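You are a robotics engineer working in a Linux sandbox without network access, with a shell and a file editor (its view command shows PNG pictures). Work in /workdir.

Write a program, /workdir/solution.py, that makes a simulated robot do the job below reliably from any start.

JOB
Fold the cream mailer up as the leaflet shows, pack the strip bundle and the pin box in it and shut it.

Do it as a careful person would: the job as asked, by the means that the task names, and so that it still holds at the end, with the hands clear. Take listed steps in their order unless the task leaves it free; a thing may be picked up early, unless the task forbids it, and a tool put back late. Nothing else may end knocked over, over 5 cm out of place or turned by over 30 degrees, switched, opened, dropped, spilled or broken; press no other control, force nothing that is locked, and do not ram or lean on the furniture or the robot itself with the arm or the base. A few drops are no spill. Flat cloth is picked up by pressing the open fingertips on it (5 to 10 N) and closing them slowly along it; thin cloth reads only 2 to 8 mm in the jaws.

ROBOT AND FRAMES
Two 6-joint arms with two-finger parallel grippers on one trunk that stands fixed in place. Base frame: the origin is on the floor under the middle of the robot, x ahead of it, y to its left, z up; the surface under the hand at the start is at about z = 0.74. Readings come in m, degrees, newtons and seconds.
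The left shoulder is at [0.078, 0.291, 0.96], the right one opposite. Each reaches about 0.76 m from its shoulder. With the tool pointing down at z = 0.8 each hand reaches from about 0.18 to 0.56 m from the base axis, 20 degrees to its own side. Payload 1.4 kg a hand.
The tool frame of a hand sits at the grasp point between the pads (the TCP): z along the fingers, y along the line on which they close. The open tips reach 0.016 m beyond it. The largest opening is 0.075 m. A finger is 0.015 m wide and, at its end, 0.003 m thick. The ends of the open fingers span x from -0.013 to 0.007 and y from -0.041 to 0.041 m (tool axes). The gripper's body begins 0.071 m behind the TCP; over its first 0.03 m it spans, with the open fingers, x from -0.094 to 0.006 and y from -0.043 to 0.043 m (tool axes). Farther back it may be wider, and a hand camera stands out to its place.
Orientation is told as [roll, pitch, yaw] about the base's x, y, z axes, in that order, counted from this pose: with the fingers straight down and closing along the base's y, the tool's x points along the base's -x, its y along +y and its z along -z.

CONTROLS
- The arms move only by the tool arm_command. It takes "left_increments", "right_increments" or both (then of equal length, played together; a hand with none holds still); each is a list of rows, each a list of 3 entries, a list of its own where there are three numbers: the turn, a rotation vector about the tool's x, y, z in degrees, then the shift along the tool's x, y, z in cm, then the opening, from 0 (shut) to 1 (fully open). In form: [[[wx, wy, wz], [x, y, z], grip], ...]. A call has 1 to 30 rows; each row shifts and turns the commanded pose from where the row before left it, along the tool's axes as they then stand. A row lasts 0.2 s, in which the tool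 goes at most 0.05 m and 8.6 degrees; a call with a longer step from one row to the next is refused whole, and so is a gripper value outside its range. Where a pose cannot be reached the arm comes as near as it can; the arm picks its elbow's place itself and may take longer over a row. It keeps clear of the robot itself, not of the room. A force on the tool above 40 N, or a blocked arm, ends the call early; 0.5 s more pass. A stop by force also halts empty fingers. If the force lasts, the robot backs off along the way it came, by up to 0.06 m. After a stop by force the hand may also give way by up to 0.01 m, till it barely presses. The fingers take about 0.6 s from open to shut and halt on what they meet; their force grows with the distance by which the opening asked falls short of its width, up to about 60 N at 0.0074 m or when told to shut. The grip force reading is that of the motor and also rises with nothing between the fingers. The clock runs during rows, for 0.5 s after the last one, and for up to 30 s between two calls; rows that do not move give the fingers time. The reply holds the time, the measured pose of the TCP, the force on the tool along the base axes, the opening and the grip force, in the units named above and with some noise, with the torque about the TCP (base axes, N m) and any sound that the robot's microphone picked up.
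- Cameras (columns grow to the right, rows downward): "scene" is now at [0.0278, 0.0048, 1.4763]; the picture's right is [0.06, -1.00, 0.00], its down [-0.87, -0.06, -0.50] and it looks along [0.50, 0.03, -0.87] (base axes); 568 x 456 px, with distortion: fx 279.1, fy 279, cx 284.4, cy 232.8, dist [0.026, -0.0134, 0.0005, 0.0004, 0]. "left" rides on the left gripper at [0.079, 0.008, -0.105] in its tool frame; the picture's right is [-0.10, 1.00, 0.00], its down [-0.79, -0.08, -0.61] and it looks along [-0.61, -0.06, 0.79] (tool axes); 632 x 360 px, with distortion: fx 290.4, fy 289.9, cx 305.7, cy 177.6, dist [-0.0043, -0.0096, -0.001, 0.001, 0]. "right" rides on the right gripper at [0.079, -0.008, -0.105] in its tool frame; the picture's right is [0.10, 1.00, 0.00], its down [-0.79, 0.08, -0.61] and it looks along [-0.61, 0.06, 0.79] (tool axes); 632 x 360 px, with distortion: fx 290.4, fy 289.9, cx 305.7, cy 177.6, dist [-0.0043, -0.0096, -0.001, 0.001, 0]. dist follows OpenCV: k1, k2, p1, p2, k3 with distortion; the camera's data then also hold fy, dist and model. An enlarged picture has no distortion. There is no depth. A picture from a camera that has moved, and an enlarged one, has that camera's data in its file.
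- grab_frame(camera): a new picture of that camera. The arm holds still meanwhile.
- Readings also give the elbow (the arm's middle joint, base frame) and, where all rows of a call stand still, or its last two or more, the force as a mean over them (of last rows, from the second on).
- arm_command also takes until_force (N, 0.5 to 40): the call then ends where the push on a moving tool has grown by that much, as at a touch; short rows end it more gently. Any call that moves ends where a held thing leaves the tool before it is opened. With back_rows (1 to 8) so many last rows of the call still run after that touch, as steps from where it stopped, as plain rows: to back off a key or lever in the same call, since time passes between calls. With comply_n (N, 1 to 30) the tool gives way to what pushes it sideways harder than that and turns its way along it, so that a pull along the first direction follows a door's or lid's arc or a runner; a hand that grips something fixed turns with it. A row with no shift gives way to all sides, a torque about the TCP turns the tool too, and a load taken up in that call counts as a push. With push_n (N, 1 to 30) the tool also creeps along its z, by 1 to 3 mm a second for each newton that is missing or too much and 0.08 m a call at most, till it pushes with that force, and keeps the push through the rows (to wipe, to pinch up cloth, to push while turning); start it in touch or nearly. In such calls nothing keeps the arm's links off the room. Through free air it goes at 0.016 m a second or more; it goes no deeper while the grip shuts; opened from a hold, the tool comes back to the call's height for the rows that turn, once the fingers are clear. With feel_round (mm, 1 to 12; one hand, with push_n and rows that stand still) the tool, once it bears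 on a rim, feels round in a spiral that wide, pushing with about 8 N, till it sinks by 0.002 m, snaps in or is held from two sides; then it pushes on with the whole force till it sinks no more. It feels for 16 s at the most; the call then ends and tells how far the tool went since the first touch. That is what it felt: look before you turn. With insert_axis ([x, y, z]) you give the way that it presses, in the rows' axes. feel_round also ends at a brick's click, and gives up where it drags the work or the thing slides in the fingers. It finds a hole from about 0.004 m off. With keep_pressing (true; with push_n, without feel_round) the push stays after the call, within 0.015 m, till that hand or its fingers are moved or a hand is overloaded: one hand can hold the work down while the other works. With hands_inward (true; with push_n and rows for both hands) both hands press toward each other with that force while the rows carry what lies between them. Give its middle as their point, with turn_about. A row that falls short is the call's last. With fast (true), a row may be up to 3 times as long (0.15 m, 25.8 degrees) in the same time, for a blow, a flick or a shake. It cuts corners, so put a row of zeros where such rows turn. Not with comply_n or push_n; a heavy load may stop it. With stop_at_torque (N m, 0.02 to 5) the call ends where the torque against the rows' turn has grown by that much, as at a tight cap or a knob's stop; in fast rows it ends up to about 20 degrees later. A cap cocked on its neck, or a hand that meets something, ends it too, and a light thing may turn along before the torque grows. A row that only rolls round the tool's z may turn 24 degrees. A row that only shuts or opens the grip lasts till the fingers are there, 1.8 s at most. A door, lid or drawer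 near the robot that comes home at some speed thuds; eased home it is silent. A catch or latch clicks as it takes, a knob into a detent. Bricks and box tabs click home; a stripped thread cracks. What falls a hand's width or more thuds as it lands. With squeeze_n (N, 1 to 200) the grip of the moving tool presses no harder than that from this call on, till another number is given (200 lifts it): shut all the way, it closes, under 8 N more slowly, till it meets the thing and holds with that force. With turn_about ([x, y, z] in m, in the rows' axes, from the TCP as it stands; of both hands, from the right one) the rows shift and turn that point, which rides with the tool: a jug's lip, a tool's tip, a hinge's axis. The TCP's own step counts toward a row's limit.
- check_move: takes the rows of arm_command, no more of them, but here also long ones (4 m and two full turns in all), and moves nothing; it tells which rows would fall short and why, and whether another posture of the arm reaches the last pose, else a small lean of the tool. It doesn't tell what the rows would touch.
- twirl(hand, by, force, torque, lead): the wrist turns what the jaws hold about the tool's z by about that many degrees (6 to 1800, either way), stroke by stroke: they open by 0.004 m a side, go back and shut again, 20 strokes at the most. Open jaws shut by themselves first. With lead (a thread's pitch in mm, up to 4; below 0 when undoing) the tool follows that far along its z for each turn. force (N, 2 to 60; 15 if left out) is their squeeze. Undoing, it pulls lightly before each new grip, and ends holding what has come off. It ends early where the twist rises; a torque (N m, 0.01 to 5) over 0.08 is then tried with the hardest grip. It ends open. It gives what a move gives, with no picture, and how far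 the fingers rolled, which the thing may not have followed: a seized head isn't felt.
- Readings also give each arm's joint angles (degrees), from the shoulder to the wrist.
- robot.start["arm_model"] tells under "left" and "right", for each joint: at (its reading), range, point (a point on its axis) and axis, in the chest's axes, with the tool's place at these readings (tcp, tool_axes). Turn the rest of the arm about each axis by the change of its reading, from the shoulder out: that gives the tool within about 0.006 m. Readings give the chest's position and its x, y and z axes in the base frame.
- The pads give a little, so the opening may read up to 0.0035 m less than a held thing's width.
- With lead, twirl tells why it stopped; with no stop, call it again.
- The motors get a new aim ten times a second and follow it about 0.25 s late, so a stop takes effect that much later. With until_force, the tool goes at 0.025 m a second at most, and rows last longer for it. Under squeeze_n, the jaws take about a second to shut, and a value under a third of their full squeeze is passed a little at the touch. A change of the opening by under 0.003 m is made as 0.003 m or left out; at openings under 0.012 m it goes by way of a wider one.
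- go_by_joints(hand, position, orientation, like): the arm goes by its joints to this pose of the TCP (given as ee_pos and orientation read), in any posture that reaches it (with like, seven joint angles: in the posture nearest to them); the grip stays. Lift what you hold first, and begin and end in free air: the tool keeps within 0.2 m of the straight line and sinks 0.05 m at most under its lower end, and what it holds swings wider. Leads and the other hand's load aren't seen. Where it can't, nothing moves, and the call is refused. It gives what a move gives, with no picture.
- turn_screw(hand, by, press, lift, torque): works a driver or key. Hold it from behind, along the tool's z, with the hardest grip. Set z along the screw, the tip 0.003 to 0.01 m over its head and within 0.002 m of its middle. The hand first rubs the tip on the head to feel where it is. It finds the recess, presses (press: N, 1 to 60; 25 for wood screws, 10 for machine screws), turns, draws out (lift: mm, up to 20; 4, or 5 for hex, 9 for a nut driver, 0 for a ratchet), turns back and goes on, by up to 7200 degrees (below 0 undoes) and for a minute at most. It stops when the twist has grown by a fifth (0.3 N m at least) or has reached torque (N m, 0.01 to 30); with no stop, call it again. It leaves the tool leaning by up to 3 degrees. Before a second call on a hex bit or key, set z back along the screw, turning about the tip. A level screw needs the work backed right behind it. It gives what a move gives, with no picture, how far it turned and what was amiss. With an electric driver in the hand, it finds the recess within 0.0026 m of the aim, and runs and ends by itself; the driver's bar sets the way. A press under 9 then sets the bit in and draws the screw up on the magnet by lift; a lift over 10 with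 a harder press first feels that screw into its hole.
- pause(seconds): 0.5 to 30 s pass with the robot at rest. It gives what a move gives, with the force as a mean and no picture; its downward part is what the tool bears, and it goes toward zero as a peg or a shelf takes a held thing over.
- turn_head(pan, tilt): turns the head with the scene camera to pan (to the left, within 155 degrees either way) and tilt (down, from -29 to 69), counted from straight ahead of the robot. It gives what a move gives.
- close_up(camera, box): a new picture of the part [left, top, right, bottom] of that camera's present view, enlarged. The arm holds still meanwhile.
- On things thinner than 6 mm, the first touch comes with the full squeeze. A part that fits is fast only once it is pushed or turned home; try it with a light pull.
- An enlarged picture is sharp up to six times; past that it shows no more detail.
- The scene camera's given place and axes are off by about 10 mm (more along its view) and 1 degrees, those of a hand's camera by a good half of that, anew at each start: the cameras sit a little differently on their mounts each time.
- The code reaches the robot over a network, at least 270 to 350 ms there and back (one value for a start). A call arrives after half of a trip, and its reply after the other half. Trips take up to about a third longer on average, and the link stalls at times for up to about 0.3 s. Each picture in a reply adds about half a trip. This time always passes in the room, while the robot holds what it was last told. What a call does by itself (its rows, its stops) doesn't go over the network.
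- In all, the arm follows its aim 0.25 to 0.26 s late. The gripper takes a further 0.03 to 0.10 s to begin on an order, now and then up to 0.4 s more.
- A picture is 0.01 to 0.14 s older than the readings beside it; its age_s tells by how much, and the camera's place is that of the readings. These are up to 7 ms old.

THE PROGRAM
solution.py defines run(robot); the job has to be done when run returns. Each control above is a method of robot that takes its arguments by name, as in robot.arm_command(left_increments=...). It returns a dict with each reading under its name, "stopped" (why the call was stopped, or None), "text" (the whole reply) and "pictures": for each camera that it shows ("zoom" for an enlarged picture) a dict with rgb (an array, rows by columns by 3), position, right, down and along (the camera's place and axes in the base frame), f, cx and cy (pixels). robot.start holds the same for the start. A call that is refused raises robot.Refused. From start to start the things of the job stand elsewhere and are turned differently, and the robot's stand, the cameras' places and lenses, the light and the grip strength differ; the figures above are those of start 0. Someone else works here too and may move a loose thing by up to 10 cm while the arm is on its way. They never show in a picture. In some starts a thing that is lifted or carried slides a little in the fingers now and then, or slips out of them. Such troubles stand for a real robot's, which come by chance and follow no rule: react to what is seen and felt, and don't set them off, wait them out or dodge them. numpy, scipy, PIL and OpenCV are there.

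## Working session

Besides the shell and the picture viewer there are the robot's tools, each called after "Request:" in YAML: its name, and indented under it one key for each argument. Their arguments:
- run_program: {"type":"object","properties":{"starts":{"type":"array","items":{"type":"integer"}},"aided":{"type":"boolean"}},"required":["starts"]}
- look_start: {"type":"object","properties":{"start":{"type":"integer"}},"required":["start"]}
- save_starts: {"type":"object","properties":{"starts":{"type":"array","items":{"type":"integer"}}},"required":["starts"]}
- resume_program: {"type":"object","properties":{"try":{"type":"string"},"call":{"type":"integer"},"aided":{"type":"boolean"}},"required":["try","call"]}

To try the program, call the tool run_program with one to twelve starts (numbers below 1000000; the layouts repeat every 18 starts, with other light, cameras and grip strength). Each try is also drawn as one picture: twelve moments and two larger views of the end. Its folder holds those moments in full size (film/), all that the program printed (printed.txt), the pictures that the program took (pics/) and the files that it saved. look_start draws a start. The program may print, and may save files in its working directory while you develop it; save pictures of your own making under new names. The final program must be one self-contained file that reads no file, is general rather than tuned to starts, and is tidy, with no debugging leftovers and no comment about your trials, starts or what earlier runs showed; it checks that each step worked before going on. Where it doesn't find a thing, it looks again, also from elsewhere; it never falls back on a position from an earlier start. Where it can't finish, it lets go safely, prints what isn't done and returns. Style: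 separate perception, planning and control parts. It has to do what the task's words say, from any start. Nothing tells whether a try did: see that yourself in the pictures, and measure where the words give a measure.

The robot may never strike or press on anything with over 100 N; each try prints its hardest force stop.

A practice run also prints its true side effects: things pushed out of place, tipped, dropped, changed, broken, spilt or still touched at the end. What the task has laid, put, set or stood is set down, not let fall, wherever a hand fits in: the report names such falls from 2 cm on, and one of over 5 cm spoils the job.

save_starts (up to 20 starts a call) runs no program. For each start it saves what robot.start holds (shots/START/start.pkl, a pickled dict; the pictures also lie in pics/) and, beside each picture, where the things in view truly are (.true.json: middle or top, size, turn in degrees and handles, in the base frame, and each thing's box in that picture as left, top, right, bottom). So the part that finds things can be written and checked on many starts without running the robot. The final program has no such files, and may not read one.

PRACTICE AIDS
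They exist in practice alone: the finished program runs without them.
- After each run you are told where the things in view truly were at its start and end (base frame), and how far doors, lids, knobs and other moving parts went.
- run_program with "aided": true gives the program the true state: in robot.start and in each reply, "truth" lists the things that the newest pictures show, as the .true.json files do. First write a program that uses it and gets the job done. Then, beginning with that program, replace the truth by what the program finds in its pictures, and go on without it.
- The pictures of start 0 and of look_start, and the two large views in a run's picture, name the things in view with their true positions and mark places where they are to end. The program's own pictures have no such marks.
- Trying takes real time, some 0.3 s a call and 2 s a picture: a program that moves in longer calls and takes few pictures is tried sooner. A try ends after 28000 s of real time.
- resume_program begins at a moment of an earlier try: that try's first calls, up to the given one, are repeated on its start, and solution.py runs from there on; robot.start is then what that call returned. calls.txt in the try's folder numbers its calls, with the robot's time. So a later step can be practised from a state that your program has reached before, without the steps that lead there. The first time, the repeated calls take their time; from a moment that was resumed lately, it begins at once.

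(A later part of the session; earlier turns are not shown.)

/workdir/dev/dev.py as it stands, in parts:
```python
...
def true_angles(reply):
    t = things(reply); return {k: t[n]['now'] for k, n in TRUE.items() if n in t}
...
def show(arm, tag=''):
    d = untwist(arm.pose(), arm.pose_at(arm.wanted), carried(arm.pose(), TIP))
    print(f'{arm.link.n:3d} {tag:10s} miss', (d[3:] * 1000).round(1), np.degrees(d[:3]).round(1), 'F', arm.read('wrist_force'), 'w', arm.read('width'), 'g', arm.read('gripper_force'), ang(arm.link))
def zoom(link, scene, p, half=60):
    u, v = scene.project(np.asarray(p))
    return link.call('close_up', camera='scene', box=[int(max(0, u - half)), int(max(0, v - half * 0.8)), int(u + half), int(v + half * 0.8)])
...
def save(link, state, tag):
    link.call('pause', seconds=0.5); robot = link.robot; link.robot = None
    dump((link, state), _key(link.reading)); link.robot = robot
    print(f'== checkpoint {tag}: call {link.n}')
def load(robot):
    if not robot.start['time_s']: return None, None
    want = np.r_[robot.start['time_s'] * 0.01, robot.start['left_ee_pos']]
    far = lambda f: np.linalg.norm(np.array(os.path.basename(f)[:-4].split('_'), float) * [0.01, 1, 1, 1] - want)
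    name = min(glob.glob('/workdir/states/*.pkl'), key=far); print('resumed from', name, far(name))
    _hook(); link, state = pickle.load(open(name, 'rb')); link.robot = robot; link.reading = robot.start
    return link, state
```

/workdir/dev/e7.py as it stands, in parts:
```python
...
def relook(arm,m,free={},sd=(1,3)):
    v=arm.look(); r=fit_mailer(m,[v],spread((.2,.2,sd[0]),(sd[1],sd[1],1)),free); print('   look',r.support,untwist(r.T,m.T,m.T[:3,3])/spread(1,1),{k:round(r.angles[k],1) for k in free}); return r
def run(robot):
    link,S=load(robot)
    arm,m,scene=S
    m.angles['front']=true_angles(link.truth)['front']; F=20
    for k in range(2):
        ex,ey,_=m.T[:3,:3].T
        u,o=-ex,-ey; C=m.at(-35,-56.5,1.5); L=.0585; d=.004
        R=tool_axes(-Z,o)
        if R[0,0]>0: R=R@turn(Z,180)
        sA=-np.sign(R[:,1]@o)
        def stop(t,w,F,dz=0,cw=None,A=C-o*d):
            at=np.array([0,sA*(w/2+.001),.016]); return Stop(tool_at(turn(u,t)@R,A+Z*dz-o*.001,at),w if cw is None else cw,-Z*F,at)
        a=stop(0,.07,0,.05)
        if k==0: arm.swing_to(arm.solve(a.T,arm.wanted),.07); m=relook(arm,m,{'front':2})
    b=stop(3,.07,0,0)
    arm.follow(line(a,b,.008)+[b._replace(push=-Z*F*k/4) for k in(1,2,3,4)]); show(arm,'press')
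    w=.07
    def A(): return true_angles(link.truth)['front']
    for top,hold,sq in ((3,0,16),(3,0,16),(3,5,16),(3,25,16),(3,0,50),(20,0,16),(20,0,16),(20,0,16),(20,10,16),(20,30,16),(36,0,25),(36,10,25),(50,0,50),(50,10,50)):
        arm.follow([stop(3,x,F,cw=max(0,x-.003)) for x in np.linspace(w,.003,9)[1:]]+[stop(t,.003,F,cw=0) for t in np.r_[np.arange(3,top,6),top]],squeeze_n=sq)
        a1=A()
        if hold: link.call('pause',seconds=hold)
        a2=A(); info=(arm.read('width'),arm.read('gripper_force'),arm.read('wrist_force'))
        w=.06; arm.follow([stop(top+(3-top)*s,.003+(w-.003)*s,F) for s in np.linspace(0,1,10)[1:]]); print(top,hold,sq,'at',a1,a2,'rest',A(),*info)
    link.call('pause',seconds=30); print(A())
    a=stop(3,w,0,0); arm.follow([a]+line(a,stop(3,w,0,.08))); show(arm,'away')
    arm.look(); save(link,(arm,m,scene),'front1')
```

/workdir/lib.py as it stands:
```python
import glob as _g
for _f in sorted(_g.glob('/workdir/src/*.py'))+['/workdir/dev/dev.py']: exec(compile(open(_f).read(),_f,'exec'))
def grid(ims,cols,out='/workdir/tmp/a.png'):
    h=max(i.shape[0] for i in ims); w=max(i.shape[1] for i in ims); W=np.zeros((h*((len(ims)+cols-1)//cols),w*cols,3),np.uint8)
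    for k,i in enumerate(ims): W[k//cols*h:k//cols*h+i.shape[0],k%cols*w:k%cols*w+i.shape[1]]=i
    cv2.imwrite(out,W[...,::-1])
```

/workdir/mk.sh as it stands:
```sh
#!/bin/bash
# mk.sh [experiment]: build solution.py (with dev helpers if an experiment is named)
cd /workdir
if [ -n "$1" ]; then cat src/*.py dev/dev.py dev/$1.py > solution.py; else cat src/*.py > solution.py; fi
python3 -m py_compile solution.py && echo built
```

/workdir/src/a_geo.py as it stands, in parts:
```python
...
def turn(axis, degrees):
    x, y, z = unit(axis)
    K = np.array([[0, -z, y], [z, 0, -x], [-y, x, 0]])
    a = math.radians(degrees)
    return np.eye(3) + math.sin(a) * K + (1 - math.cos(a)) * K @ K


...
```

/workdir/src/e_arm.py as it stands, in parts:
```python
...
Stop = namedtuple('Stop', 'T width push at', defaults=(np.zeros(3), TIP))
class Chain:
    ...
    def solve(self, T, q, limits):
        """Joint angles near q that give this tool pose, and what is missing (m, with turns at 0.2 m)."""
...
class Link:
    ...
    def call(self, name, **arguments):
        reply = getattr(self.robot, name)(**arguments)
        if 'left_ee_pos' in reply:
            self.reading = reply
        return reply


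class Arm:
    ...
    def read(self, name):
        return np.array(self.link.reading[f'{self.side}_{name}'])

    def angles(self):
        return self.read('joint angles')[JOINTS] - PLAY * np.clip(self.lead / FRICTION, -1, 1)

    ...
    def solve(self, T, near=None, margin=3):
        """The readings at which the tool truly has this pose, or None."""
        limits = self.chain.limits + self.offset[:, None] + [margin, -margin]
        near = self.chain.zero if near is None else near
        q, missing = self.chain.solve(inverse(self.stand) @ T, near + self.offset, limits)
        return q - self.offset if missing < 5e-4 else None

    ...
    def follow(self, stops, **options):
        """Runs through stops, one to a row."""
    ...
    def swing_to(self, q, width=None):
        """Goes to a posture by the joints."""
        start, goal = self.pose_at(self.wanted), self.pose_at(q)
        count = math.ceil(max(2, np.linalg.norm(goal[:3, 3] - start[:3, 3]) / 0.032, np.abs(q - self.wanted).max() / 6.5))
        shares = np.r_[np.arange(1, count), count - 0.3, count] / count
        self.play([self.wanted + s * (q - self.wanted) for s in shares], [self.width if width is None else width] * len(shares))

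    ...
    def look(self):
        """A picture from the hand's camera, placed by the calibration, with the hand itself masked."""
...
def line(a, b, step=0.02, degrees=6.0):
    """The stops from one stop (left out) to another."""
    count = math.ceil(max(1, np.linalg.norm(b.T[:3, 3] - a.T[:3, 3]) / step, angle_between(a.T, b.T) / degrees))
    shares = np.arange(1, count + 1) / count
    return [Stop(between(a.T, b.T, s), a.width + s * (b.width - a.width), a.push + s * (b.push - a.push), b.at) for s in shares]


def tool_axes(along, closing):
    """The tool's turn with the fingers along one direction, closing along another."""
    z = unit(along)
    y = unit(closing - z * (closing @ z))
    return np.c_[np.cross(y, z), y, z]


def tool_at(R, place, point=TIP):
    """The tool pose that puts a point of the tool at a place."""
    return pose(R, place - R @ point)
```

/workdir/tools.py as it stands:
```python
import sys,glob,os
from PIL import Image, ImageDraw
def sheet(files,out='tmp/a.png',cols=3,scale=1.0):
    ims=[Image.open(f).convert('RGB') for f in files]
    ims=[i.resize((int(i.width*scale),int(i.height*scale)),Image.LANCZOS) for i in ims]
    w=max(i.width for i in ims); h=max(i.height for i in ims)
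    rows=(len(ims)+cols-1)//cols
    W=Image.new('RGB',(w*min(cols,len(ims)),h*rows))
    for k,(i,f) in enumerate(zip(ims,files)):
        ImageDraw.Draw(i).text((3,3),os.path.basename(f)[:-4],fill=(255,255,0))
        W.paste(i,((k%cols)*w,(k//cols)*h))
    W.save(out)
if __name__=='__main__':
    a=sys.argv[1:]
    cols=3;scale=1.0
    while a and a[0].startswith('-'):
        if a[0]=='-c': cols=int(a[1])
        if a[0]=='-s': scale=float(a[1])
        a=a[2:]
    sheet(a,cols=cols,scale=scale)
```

```bash
cd /workdir
python3 - <<'EOF'
s=open('dev/e7.py').read()
s=s[:s.index("    m.angles['front']=true")]+"""    m.angles['front']=true_angles(link.truth)['front']; F=25
    for k in range(2):
        ex,ey,_=m.T[:3,:3].T
        u,o=-ex,-ey; C=m.at(-35,-56.5,1.5); L=.0585; d=.045
        R=tool_axes(-Z,o)
        if R[0,0]>0: R=R@turn(Z,180)
        sA=-np.sign(R[:,1]@o)
        def stop(t,w,F,dz=0,cw=None,A=C-o*d):
            at=np.array([0,sA*(w/2+.001),.016]); return Stop(tool_at(turn(u,t)@R,A+Z*dz-o*.001,at),w if cw is None else cw,-Z*F,at)
        a=stop(0,.072,0,.08)
        if k==0: arm.swing_to(arm.solve(a.T,arm.wanted),.072); m=relook(arm,m,{'front':2})
    b=stop(8,.072,0,0)
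    arm.follow(line(a,b,.008)+[b._replace(push=-Z*F*k/4) for k in(1,2,3,4)],squeeze_n=200); show(arm,'press')
    arm.follow([stop(t,.072,F) for t in (14,20,26,32,38)]); show(arm,'tilt')
    for w in np.arange(.064,.011,-.005):
        arm.follow([stop(38,w+.0025,F),stop(38,w,F)]); show(arm,'close')
        if arm.read('gripper_force')>25: break
    arm.look(); zoom(link,scene,C,50)
    link.call('pause',seconds=5); show(arm,'held')
    arm.follow([stop(38+(3-38)*s,w+(.07-w)*s,F) for s in np.linspace(0,1,10)[1:]]); show(arm,'rest'); w=.07
    a=stop(3,w,0,0); arm.follow([a]+line(a,stop(3,w,0,.08))); show(arm,'away')
    arm.look(); save(link,(arm,m,scene),'front1')
"""
open('dev/e7.py','w').write(s)
EOF
./mk.sh e7
```

```text
built
```

Request:
resume_program:
  try: "019_start12"
  call: 150
  aided: true

```text
start 12: the program crashed; ended at 241 s after 14 calls; force stops 0; side effects: kit box front is still touched; picture: runs/021_start12/film.png
truly, at the start (base frame, m): cream mailer middle [0.396, 0.21, 0.741], turned 9.0 degrees; strip bundle middle [0.318, -0.092, 0.756], turned 101.0 degrees; cream mailer inside top [0.396, 0.214, 0.743], turned 9.0 degrees; pin box middle [0.406, -0.074, 0.756], turned 94.0 degrees; cream mailer left back ear middle [0.27, 0.276, 0.741], turned to 0.0 degrees (shut 90.0, open 0.0); cream mailer left outer wall middle [0.275, 0.191, 0.741], turned to -0.0 degrees (shut 90.0, open 0.0); cream mailer back wall middle [0.383, 0.295, 0.741], turned to -0.0 degrees (shut 90.0, open 0.0); cream mailer left wall top middle [0.242, 0.186, 0.741], turned to 0.0 degrees (shut 90.0, open 0.0); cream mailer left lid wing middle [0.267, 0.363, 0.741], turned to 0.0 degrees (shut 90.0, open 0.0); cream mailer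 left inner wall middle [0.21, 0.181, 0.741], turned to 0.0 degrees (shut 90.0, open 0.0); cream mailer lid middle [0.37, 0.378, 0.741], turned to -0.0 degrees (shut 90.0, open 0.0); cream mailer left front ear middle [0.296, 0.108, 0.741], turned to -0.0 degrees (shut 90.0, open 0.0); cream mailer front wall middle [0.41, 0.125, 0.741], turned to 0.0 degrees (shut 90.0, open 0.0); cream mailer right back ear middle [0.496, 0.311, 0.741], turned to 0.0 degrees (shut 90.0, open 0.0); cream mailer tuck flap middle [0.357, 0.458, 0.741], turned to -0.0 degrees (shut 90.0, open 0.0); cream mailer right lid wing middle [0.472, 0.395, 0.741], turned to 0.0 degrees (shut 90.0, open 0.0)
truly, at the end (base frame, m): cream mailer middle [0.395, 0.219, 0.741], turned 8.0 degrees; strip bundle middle [0.318, -0.092, 0.756], turned 101.0 degrees; pin box middle [0.406, -0.074, 0.756], turned 94.0 degrees; cream mailer front wall middle [0.401, 0.18, 0.765], turned to 125.6 degrees (shut 90.0, open 0.0); cream mailer left front ear middle [0.287, 0.163, 0.764], turned to 0.6 degrees (shut 90.0, open 0.0); cream mailer left outer wall middle [0.273, 0.201, 0.742], turned to 0.0 degrees (shut 90.0, open 0.0); cream mailer back wall middle [0.383, 0.304, 0.741], turned to 0.0 degrees (shut 90.0, open 0.0); cream mailer left wall top middle [0.241, 0.197, 0.742], turned to -0.0 degrees (shut 90.0, open 0.0); cream mailer left back ear middle [0.269, 0.286, 0.742], turned to 0.1 degrees (shut 90.0, open 0.0); cream mailer right front ear middle [0.514, 0.196, 0.764], turned to 0.6 degrees (shut 90.0, open 0.0); cream mailer right outer wall middle [0.517, 0.236, 0.742], turned to 0.1 degrees (shut 90.0, open 0.0); cream mailer left inner wall middle [0.209, 0.192, 0.742], turned to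 -0.0 degrees (shut 90.0, open 0.0); cream mailer right back ear middle [0.497, 0.319, 0.741], turned to 0.0 degrees (shut 90.0, open 0.0); cream mailer right wall top middle [0.549, 0.241, 0.742], turned to -0.1 degrees (shut 90.0, open 0.0); cream mailer lid middle [0.371, 0.388, 0.741], turned to -0.0 degrees (shut 90.0, open 0.0); cream mailer left lid wing middle [0.268, 0.374, 0.742], turned to 0.1 degrees (shut 90.0, open 0.0)
truly, parts that move: cream mailer left back ear turns from 90 (shut) to 0 (open) degrees: 0 at the start, 0 to 0.1 on the way, 0.1 at the end; cream mailer left outer wall turns from 90 (shut) to 0 (open) degrees: -0 at the start, -0 to 0.7 on the way, 0 at the end; cream mailer back wall turns from 90 (shut) to 0 (open) degrees: -0 at the start, -0.1 to 0.1 on the way, 0 at the end; cream mailer left wall top turns from 90 (shut) to 0 (open) degrees: 0 at the start, -0.1 to 0 on the way, -0 at the end; cream mailer left lid wing turns from 90 (shut) to 0 (open) degrees: 0 at the start, 0 to 0.1 on the way, 0.1 at the end; cream mailer left inner wall turns from 90 (shut) to 0 (open) degrees: 0 at the start, 0 to 0 on the way, -0 at the end; cream mailer lid turns from 90 (shut) to 0 (open) degrees: -0 at the start, -0 to 0.1 on the way, -0 at the end; cream mailer left front ear turns from 90 (shut) to 0 (open) degrees: -0 at the start, -11.2 to 0.6 on the way, 0.6 at the end
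Traceback (most recent call last):
  File "solution.py", line 698, in run
    arm.follow([stop(38,w+.0025,F),stop(38,w,F)]); show(arm,'close')
    ~~~~~~~~~~^^^^^^^^^^^^^^^^^^^^^^^^^^^^^^^^^^^
  File "solution.py", line 553, in follow
    self.play(postures, [s.width for s in stops], [self.give(q, s.push, s.at) for q, s in zip(postures, stops)], **options)
    ~~~~~~~~~^^^^^^^^^^^^^^^^^^^^^^^^^^^^^^^^^^^^^^^^^^^^^^^^^^^^^^^^^^^^^^^^^^^^^^^^^^^^^^^^^^^^^^^^^^^^^^^^^^^^^^^^^^^^^^
  File "solution.py", line 543, in play
    self._send(commands, widths, **options)
    ~~~~~~~~~~^^^^^^^^^^^^^^^^^^^^^^^^^^^^^
  File "solution.py", line 534, in _send
    raise Trouble(f'the {self.side} arm was stopped: {reply["stopped"] or "out of reach"}')
<run_path>.Trouble: the left arm was stopped: stopped in row 2 (left hand): the held thing left the tool; the commanded pose is now the measured one
```

```bash
cd /workdir && d=$(ls -d runs/* | tail -1); cat $d/log.txt ; tail -1 $d/calls.txt; python3 tools.py -c 2 -s 0.9 $(ls $d/pics/*.png | tail -4)
```

```text
resumed from /workdir/states/219.5_0.3704_0.1205_0.8397.pkl 0.00022360679774996675
   look [(87, 99)] [ 0.06 -0.1   0.    4.88  0.21  1.31] {'front': 76.6}
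153 press      miss [-0.6  2.2 -4.1] [0.3 0.4 0. ] F [ 0.3 -0.1 24.9] w 0.0721 g 0.0 front=77 | [0.397, 0.213, 0.741] 9.0 t0
154 tilt       miss [-1.7  5.7 -5.8] [ 1.8  0.  -0.1] F [ 0.5  0.2 25.4] w 0.0711 g 0.1 front=91 | [0.397, 0.213, 0.741] 9.0 t0
155 close      miss [-0.9  4.6 -5.6] [1.6 0.1 0. ] F [-0.1 -2.6 23.9] w 0.063 g 0.1 front=99 | [0.397, 0.213, 0.741] 9.0 t0
156 close      miss [-0.8  3.8 -5.4] [1.6 0.1 0.1] F [ 0.3 -1.2 24.8] w 0.0588 g 0.0 front=103 | [0.397, 0.213, 0.741] 9.0 t0
157 close      miss [-0.4  4.6 -5.7] [ 1.4 -0.1  0.1] F [ 1.1 -0.6 26. ] w 0.0518 g 0.0 front=110 | [0.397, 0.213, 0.741] 9.0 t0
158 close      miss [-0.6  4.2 -5.6] [ 0.9 -0.1  0.1] F [ 0.7 -1.5 25.3] w 0.0479 g 0.0 front=114 | [0.397, 0.213, 0.741] 9.0 t0
159 close      miss [-0.4  3.6 -5.2] [ 1.2 -0.1  0.2] F [ 1.2 -1.5 24.7] w 0.0434 g 0.0 front=118 | [0.397, 0.213, 0.741] 9.0 t0
160 close      miss [-0.2  3.5 -5.7] [ 0.8 -0.2 -0.1] F [-0.7 -1.7 24.3] w 0.0374 g 0.1 front=124 ear_f+=-1 ear_f-=-1 | [0.397, 0.213, 0.741] 9.0 t0
161 close      miss [-1.3  3.1 -5.7] [ 1.  -0.   0.1] F [ 1.3  0.2 25.2] w 0.0336 g 0.0 front=128 ear_f+=-1 ear_f-=-1 | [0.397, 0.213, 0.741] 9.0 t0
162 close      miss [ 0.1  2.7 -5.7] [ 0.8 -0.2  0.1] F [-0.5 -1.6 24.7] w 0.0276 g 2.6 front=138 ear_f+=-5 ear_f-=-5 | [0.397, 0.213, 0.741] 9.0 t0
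163 close      miss [ 0.7  0.1 -4.4] [ 0.1 -0.4  0. ] F [ 1.5 -3.1 22.3] w 0.0245 g 5.7 front=140 ear_f+=-11 ear_f-=-11 | [0.397, 0.213, 0.741] 9.0 t0
   # 164 stopped in row 2 (left hand): the held thing left the tool; the commanded pose is now the measured one
164 240.8 s arm_command
```

View /workdir/tmp/a.png

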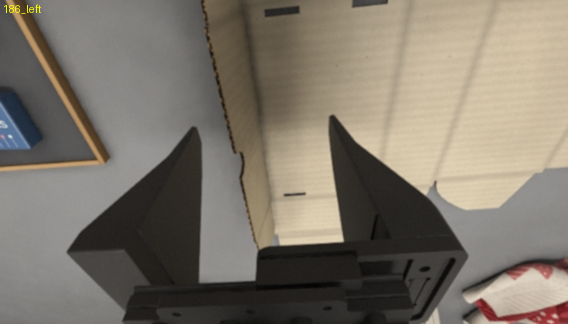

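```bash
cd /workdir && ls && wc -l src/*.py dev/*.py
```

```text
__pycache__
dev
lib.py
mk.sh
pics
runs
shots
solution.py
src
start0
states
tmp
tools.py
  104 src/a_geo.py
  106 src/b_model.py
  198 src/c_vision.py
  207 src/e_arm.py
   89 dev/base.py
   23 dev/cal0.py
   61 dev/dev.py
   21 dev/e1.py
   29 dev/e2.py
    8 dev/e3.py
   23 dev/e4.py
   30 dev/e5.py
   17 dev/e6.py
   28 dev/e7.py
  104 dev/model.py
  176 dev/vision.py
 1224 total
```

```bash
cd /workdir && cat src/a_geo.py src/b_model.py
```

```text
import math
from collections import namedtuple

import cv2
import numpy as np
from scipy.ndimage import map_coordinates
from scipy.optimize import least_squares
from scipy.spatial.transform import Rotation

MM = 0.001
X, Y, Z = np.eye(3)


class Trouble(Exception):
    """A step cannot be carried on as planned."""


# ================================================================ geometry

def unit(v):
    v = np.asarray(v, float)
    return v / np.linalg.norm(v)


def turn(axis, degrees):
    x, y, z = unit(axis)
    K = np.array([[0, -z, y], [z, 0, -x], [-y, x, 0]])
    a = math.radians(degrees)
    return np.eye(3) + math.sin(a) * K + (1 - math.cos(a)) * K @ K


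def turn_vector(R):
    return Rotation.from_matrix(R).as_rotvec()


def angle_between(A, B):
    return math.degrees(np.linalg.norm(turn_vector(A[:3, :3].T @ B[:3, :3])))


def wrapped(degrees):
    return (degrees + 180) % 360 - 180


def pose(R, p):
    T = np.eye(4)
    T[:3, :3], T[:3, 3] = R, p
    return T


def inverse(T):
    return pose(T[:3, :3].T, -T[:3, :3].T @ T[:3, 3])


def carried(T, points):
    return np.asarray(points, float) @ T[:3, :3].T + T[:3, 3]


def shifted(T, by):
    return pose(T[:3, :3], T[:3, 3] + by)


def swung(axis, degrees, about):
    R = turn(axis, degrees)
    return pose(R, about - R @ about)


def between(A, B, share):
    R = A[:3, :3] @ Rotation.from_rotvec(share * turn_vector(A[:3, :3].T @ B[:3, :3])).as_matrix()
    return pose(R, A[:3, 3] + share * (B[:3, 3] - A[:3, 3]))


def twist(d, about):
    """The motion made of a small turn d[:3] about a point and a shift d[3:]."""
    R = Rotation.from_rotvec(d[:3]).as_matrix()
    return pose(R, about - R @ about + d[3:])


def untwist(A, B, about):
    """The turn about a point and the shift that take pose B to pose A."""
    D = A @ inverse(B)
    return np.r_[turn_vector(D[:3, :3]), carried(D, about) - about]


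def spread(degrees, mm):
    """Standard deviations of a pose: three turns, three shifts."""
    return np.r_[np.radians(np.broadcast_to(degrees, 3)), MM * np.broadcast_to(mm, 3)]


def heading(v):
    return math.degrees(math.atan2(v[1], v[0]))


def level(degrees):
    return turn(Z, degrees)[:, 0]


def in_polygon(xy, loop):
    a, b = loop[None], np.roll(loop, -1, 0)[None]
    x, y = xy[:, :1], xy[:, 1:2]
    spans = (a[..., 1] > y) != (b[..., 1] > y)
    cross = a[..., 0] + (y - a[..., 1]) * (b[..., 0] - a[..., 0]) / (b[..., 1] - a[..., 1] + 1e-12)
    return np.sum(spans & (x < cross), 1) % 2 == 1


# ================================================================ the mailer
HALF = 0.0015   # half the board's thickness


def _arc(cx, cy, rx, ry, a0, a1, n):
    return [(cx + rx * math.cos(a), cy + ry * math.sin(a)) for a in np.radians(np.linspace(a0, a1, n))]


def _mirror(pts):
    return [(-x, y) for x, y in pts]


def _panels():
    """name -> (parent, hinge point, hinge axis, outline in mm, indices of outline edges that are creases)."""
    notch = _arc(0, -115, 11, 11, 180, 0, 7)
    tuck = [(77.4, 225.3)] + _arc(53.4, 253.9, 24, 24, 0, 90, 5)
    out = {
        'floor': (None, (0, 0), (1, 0), [(-93.3, -56.5), (93.3, -56.5), (93.3, 56.5), (-93.3, 56.5)], (0, 1, 2, 3)),
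        'front': ('floor', (0, -56.5), (-1, 0), [(-90, -56.5), (-90, -115)] + notch + [(90, -115), (90, -56.5)], (-1,)),
        'back': ('floor', (0, 56.5), (1, 0), [(90, 56.5), (90, 115.6), (-90, 115.6), (-90, 56.5)], (1, -1)),
        'lid': ('back', (0, 115.6), (1, 0), [(82, 115.6), (82, 225.3), (-82, 225.3), (-82, 115.6)], (0, 1, 2, 3)),
        'tuck': ('lid', (0, 225.3), (1, 0), tuck + _mirror(tuck)[::-1], (-1,)),
    }
    ear = [(89.8, 59.6), (138.2, 59.6), (142, 63.2), (142, 97.6), (117, 111.4), (89.8, 113.4)]
    side = {
        'ear_f': ('front', 89.8, [(x, -y) for x, y in ear], (-1,)),
        'ear_b': ('back', 89.8, ear, (-1,)),
        'outer': ('floor', 93.3, [(93.3, -58), (152.2, -58), (152.2, 58), (93.3, 58)], (1, 3)),
        'top': ('outer', 152.2, [(152.2, -53.8), (158.8, -53.5), (158.8, 53.5), (152.2, 53.8)], (1, 3)),
        'inner': ('top', 158.8, [(158.8, -53.5), (215.7, -50.8), (215.7, 50.8), (158.8, 53.5)], (-1,)),
        'wing': ('lid', 82, [(82, 117.6), (90, 119.4), (99.5, 123.8), (109.5, 132.4), (120, 144.7), (131.8, 165),
                             (131.8, 201), (82, 218.7)], (-1,)),
    }
    for s, tag in ((1, '+'), (-1, '-')):
        for name, (parent, x, pts, creases) in side.items():
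            parent += tag if parent in side else ''
            out[name + tag] = (parent, (s * x, 0), (0, -s), pts if s > 0 else _mirror(pts), creases)
    return out


PANELS = _panels()
NAMES = list(PANELS)
FOLDS = NAMES[1:]
SLOTS = [[(sx * 84.6, sy * 18.0), (sx * 89.2, sy * 18.0), (sx * 89.2, sy * 41.4), (sx * 84.6, sy * 41.4)]
         for sx in (1, -1) for sy in (1, -1)]


class Shape:
    """Outlines of the panels in metres, with the points along their cut edges that the pictures are matched to."""

    def __init__(self):
        self.outline, self.hinge, self.below = {}, {}, {}
        points, normals, owners = [], [], []
        for k, (name, (parent, at, axis, outline, creases)) in enumerate(PANELS.items()):
            self.outline[name] = np.array(outline, float) / 1000
            self.hinge[name] = (np.r_[np.array(at) / 1000, 0], np.r_[np.array(axis, float), 0])
            self.below[name] = self.below[parent] + [name] if parent else []
            loops = [(self.outline[name], [c % len(outline) for c in creases], 1)]
            if name == 'floor':
                loops += [(np.array(slot) / 1000, [0, 2], -1) for slot in SLOTS]
            if name in ('front', 'back'):
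                loops[0][1].extend([0, len(outline) - 2])
            for loop, skip, side in loops:
                nxt = np.roll(loop, -1, 0)
                side *= np.sign(np.sum(loop[:, 0] * nxt[:, 1] - loop[:, 1] * nxt[:, 0]))
                for i, (a, b) in enumerate(zip(loop, nxt)):
                    if i in skip:
                        continue
                    length = np.linalg.norm(b - a)
                    count = max(1, round(length / 0.006))
                    for s in (np.arange(count) + 0.5) / count:
                        points.append(np.r_[a + s * (b - a), 0])
                        normals.append(side * np.array([b[1] - a[1], a[0] - b[0], 0]) / length)
                        owners.append(k)
        self.points, self.normals, self.owners = np.array(points), np.array(normals), np.array(owners)
        self.moved_by = np.array([[fold in self.below[name] for fold in FOLDS] for name in NAMES])


SHAPE = Shape()


class Mailer:
    """Where the mailer's floor lies (T) and how far each crease is folded (degrees)."""

    def __init__(self, T, angles=None):
        self.T = T.copy()
        self.angles = {name: 0.0 for name in FOLDS}
        self.angles.update(angles or {})

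    def with_angles(self, changes):
        return Mailer(self.T, {**self.angles, **changes})

    def frames(self):
        out = {'floor': self.T}
        for name in FOLDS:
            at, axis = SHAPE.hinge[name]
            R = turn(axis, self.angles[name])
            out[name] = out[PANELS[name][0]] @ pose(R, at - R @ at)
        return out

    def at(self, x, y, z=0.0, panel='floor'):
        """The place of a point given in mm on the flat blank, carried along by a panel."""
        T = self.T if panel == 'floor' else self.frames()[panel]
        return T[:3, :3] @ np.array([x, y, z]) / 1000 + T[:3, 3]
```

```bash
cd /workdir && cat src/c_vision.py
```

```text
# ================================================================ perception

class View:
    """A picture, with its camera's lens and pose (x right, y down, z along)."""

    def __init__(self, picture):
        self.rgb = np.asarray(picture['rgb'])
        U, _, V = np.linalg.svd(np.c_[picture['right'], picture['down'], picture['along']])
        self.told = pose(U @ V, picture['position'])
        self.T = self.told.copy()
        self.f = np.array([picture['f'], picture.get('fy', picture['f'])], float)
        self.c = np.array([picture['cx'], picture['cy']], float)
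        self.dist = np.array(picture.get('dist', np.zeros(5)), float)
        self.size = np.array(self.rgb.shape[1::-1])
        self.smooth = cv2.GaussianBlur(self.rgb.astype(np.float32), (0, 0), 0.7)
        self.light = np.log(self.smooth[..., 0] + 25)
        self.hidden = np.zeros(self.rgb.shape[:2], bool)
        self.spread = spread(1e-4, 1e-3)

    def local(self, points):
        return (points - self.T[:3, 3]) @ self.T[:3, :3]

    def pixel(self, C):
        z = np.maximum(C[..., 2], 1e-3)
        x, y = np.clip(C[..., 0] / z, -1.6, 1.6), np.clip(C[..., 1] / z, -1.6, 1.6)
        k1, k2, p1, p2, k3 = self.dist
        r2 = x * x + y * y
        k = 1 + r2 * (k1 + r2 * (k2 + r2 * k3))
        xy = np.stack([x * k + 2 * p1 * x * y + p2 * (r2 + 2 * x * x),
                       y * k + p1 * (r2 + 2 * y * y) + 2 * p2 * x * y], -1)
        return xy * self.f + self.c

    def project(self, points):
        return self.pixel(self.local(points))

    def rays(self, uv):
        uv = np.asarray(uv, float)
        C = np.concatenate([(uv - self.c) / self.f, np.ones(uv.shape[:-1] + (1,))], -1)
        for _ in range(5):
            C[..., :2] += (uv - self.pixel(C)) / self.f
        return C @ self.T[:3, :3].T

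    def on_plane(self, uv, z):
        d = self.rays(uv)
        return self.T[:3, 3] + d * ((z - self.T[2, 3]) / d[..., 2:])

    def sample(self, image, uv):
        return map_coordinates(image, [uv[..., 1], uv[..., 0]], order=1, mode='nearest')

    def open_at(self, uv, margin=3):
        inside = np.all((uv > margin) & (uv < self.size - 1 - margin), -1)
        ij = np.clip(np.rint(uv).astype(int), 0, self.size - 1)
        return inside & ~self.hidden[ij[..., 1], ij[..., 0]]

    def slope(self, points, normals):
        """How far each point moves along its image normal (pixels) for a shift of the point (m)."""
        C, n = self.local(points), normals * self.f
        return (np.c_[n, -np.sum(n * C[:, :2], 1) / C[:, 2]] / C[:, 2:]) @ self.T[:3, :3].T

    def hide(self, points, margin=3):
        """Marks the hull of some points as hidden."""
        points = points[self.local(points)[:, 2] > 0.004]
        if len(points) > 2:
            mask = np.zeros(self.hidden.shape, np.uint8)
            hull = cv2.convexHull(np.rint(self.project(points)).astype(np.int32))
            cv2.fillConvexPoly(mask, hull, 1)
            cv2.polylines(mask, [hull], True, 1, 2 * margin + 1)
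            self.hidden |= mask > 0


def find_edges(view, image, uv, normals, reach):
    """Along each normal, the offset in pixels of the best high-to-low step, and whether there is one."""
    s = np.arange(-reach - 1, reach + 1.01, 0.5)
    line = uv[:, None] + normals[:, None] * s[None, :, None]
    across = normals[:, None, ::-1] * [1, -1]
    value = sum(view.sample(image, line + k * across) for k in (-1.5, 0, 1.5)) / 3
    drop = value[:, :-4] - value[:, 4:]
    s = s[2:-2]
    peak = (drop[:, 1:-1] >= drop[:, :-2]) & (drop[:, 1:-1] >= drop[:, 2:]) & view.open_at(line[:, 3:-3])
    score = np.where(peak, np.minimum(drop[:, 1:-1], 0.2) * np.exp(-0.5 * (s[1:-1] / reach) ** 2), 0)
    k = score.argmax(1) + 1
    i = np.arange(len(k))
    a, b, c = drop[i, k - 1], drop[i, k], drop[i, k + 1]
    fine = np.clip(0.5 * (a - c) / np.minimum(a - 2 * b + c, -1e-9), -0.5, 0.5)
    return s[k] + 0.5 * fine, score.max(1) > 0.03


def robust_step(J, errors, H0, pull, reach):
    """One step of a fit that discounts stray edges; gives the step and its information matrix."""
    step = np.zeros(len(H0))
    for scale in (reach, 0.5 * reach, 0.3 * reach, 0.3 * reach):
        w = 1 / (1 + ((errors - J @ step) / max(scale, 0.7)) ** 2) ** 2 / max(1.0, 0.4 * reach) ** 2
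        H = H0 + J.T @ (J * w[:, None])
        step = np.linalg.solve(H, J.T @ (w * errors) - H0 @ pull)
    return step, H


# The outline of one finger as the hand's camera sees it: tool x, distance from the pad, tool z (mm).
FINGER_OUTLINE = np.array([(-45, 1.7, -29), (-7.2, 0, 16), (6, 0, 16), (6, 2.6, 16), (6.1, 7.3, -10.6), (6.6, 24.5, -52.9)])
TIP = np.array([0, 0, 0.016])


def fit_mount(view, mount, width):
    """The camera's pose in the tool frame, from where the open fingers show. None if they do not."""
    cuts = [(i, (k + 0.5) / count) for i, count in enumerate((14, 4, 1, 10, 14)) for k in range(count)]
    along = np.array([FINGER_OUTLINE[i + 1] - FINGER_OUTLINE[i] for i, _ in cuts]) * MM
    points = np.array([FINGER_OUTLINE[i] * MM + s * d for (i, s), d in zip(cuts, along)]) + Y * width / 2
    points, along = np.r_[points, points * [1, -1, 1]], np.r_[along, along * [-1, 1, -1]]
    dark = -np.log(view.smooth.mean(2) + 60)
    H0 = np.diag(spread(0.5, 6) ** -2)
    view.T = mount.copy()
    for reach in (30, 25, 20, 14, 10, 6, 4, 3, 2, 2):
        uv = view.project(points)
        t = view.project(points + 0.01 * along) - uv
        normals = t[:, ::-1] * [1, -1] / np.linalg.norm(t, axis=1, keepdims=True)
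        normals *= np.sign(normals[25, 0])
        offset, ok = find_edges(view, dark, uv, normals, reach)
        g = view.slope(points, normals)
        step, _ = robust_step(-np.c_[np.cross(points - TIP, g), g][ok], offset[ok], H0, untwist(view.T, mount, TIP), reach)
        view.T = twist(step, TIP) @ view.T
    return view.T.copy() if np.mean(ok & (np.abs(offset) < 1.2)) > 0.8 else None


def block(x, y, z):
    return np.array([(a, b, c) for a in x for b in y for c in z], float) * MM


def hand_parts(width):
    """The gripper as convex parts (corner points in the tool frame)."""
    sections = [(16, -7.2, 0, 2.6), (-10.6, -29.5, 1, 7.3), (-38, -53, 2, 18.5), (-56, -94, 2.5, 25), (-64, -94, 2.5, 25)]
    rings = [block((back, 6.3), (inner, outer), (z,)) + Y * width / 2 for z, back, inner, outer in sections]
    finger = [np.r_[a, b] for a, b in zip(rings, rings[1:])]
    rack = max(48, width / 2 / MM + 25)
    return finger + [part * [1, -1, 1] for part in finger] + [
        block((-96, 8), (-rack, rack), (-62, -92)), block((-74, -14), (-30, 30), (-92, -190)),
        block((72, 98), (-14, 14), (-100, -130)), block((-14, 72), (-8, 8), (-116, -130))]


def edge_points(mailer, view):
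    """The cut edges as a view should show them: places, pixels, outward image normals, owners."""
    frames = mailer.frames()
    F = np.array([frames[name] for name in NAMES])[SHAPE.owners]
    eye = view.T[:3, 3]
    P = np.einsum('nij,nj->ni', F[:, :3, :3], SHAPE.points) + F[:, :3, 3]
    ray = P - eye
    facing = -np.sum(ray * F[:, :3, 2], 1) / np.linalg.norm(ray, axis=1)
    P = P + F[:, :3, 2] * (HALF * np.sign(facing))[:, None]
    out = np.einsum('nij,nj->ni', F[:, :3, :3], SHAPE.normals)
    uv = view.project(P)
    ok = view.open_at(uv) & (view.local(P)[:, 2] > 0.03) & (np.abs(facing) > 0.08)
    for k, name in enumerate(NAMES):
        W = inverse(frames[name])
        e, q = carried(W, eye), carried(W, P)
        near = np.flatnonzero(ok & (SHAPE.owners != k) & (q[:, 2] * np.sign(e[2]) < 0.5 * HALF))
        s = (e[2] - HALF * np.sign(e[2])) / (e[2] - q[near, 2])
        ok[near[in_polygon(e[:2] + s[:, None] * (q[near, :2] - e[:2]), SHAPE.outline[name])]] = False
    along = view.project(P + 0.001 * np.cross(F[:, :3, 2], out)) - uv
    n = along[:, ::-1] * [1, -1] / (np.linalg.norm(along, axis=1, keepdims=True) + 1e-9)
    n *= np.sign(np.sum(n * (view.project(P + 0.001 * out) - uv), 1))[:, None]
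    return P[ok], uv[ok], n[ok], SHAPE.owners[ok]


def fit_mailer(start, views, box_spread, angle_spread, reaches=(10, 6, 4, 3, 2, 2)):
    """Moves the mailer, its creases and the cameras till the cut edges lie on those in the pictures."""
    m = Mailer(start.T, start.angles)
    nf = len(FOLDS)
    size = 6 + nf + 6 * len(views)
    sd = np.concatenate([box_spread, np.radians([angle_spread.get(name, 0.01) for name in FOLDS])] + [v.spread for v in views])
    first = [v.T.copy() for v in views]
    for reach in reaches:
        frames = m.frames()
        pull = np.concatenate([untwist(m.T, start.T, m.T[:3, 3]), np.radians([m.angles[k] - start.angles[k] for k in FOLDS])]
                              + [untwist(v.T, T, v.T[:3, 3]) for v, T in zip(views, first)])
        rows, errors, m.support = [], [], []
        for i, v in enumerate(views):
            P, uv, n, owner = edge_points(m, v)
            offset, ok = find_edges(v, v.light, uv, n, reach) if len(P) else (np.zeros(0), np.zeros(0, bool))
            m.support.append((int(np.sum(ok & (np.abs(offset) < 1.2))), len(ok)))
            P, n, owner = P[ok], n[ok], owner[ok]
            g = v.slope(P, n)
            J = np.zeros((len(P), size))
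            J[:, :6] = np.c_[np.cross(P - m.T[:3, 3], g), g]
            for j, name in enumerate(FOLDS):
                T, (at, axis) = frames[name], SHAPE.hinge[name]
                J[:, 6 + j] = SHAPE.moved_by[owner, j] * (np.cross(P - carried(T, at), g) @ (T[:3, :3] @ axis))
            J[:, 6 + nf + 6 * i:12 + nf + 6 * i] = -np.c_[np.cross(P - v.T[:3, 3], g), g]
            rows.append(J)
            errors.append(offset[ok])
        step, H = robust_step(np.vstack(rows), np.concatenate(errors), np.diag(sd ** -2), pull, reach)
        m.T = twist(step[:6], m.T[:3, 3]) @ m.T
        for j, name in enumerate(FOLDS):
            m.angles[name] += math.degrees(step[6 + j])
        for i, v in enumerate(views):
            v.T = twist(step[6 + nf + 6 * i:12 + nf + 6 * i], v.T[:3, 3]) @ v.T
    m.cov = np.linalg.inv(H)
    return m
```

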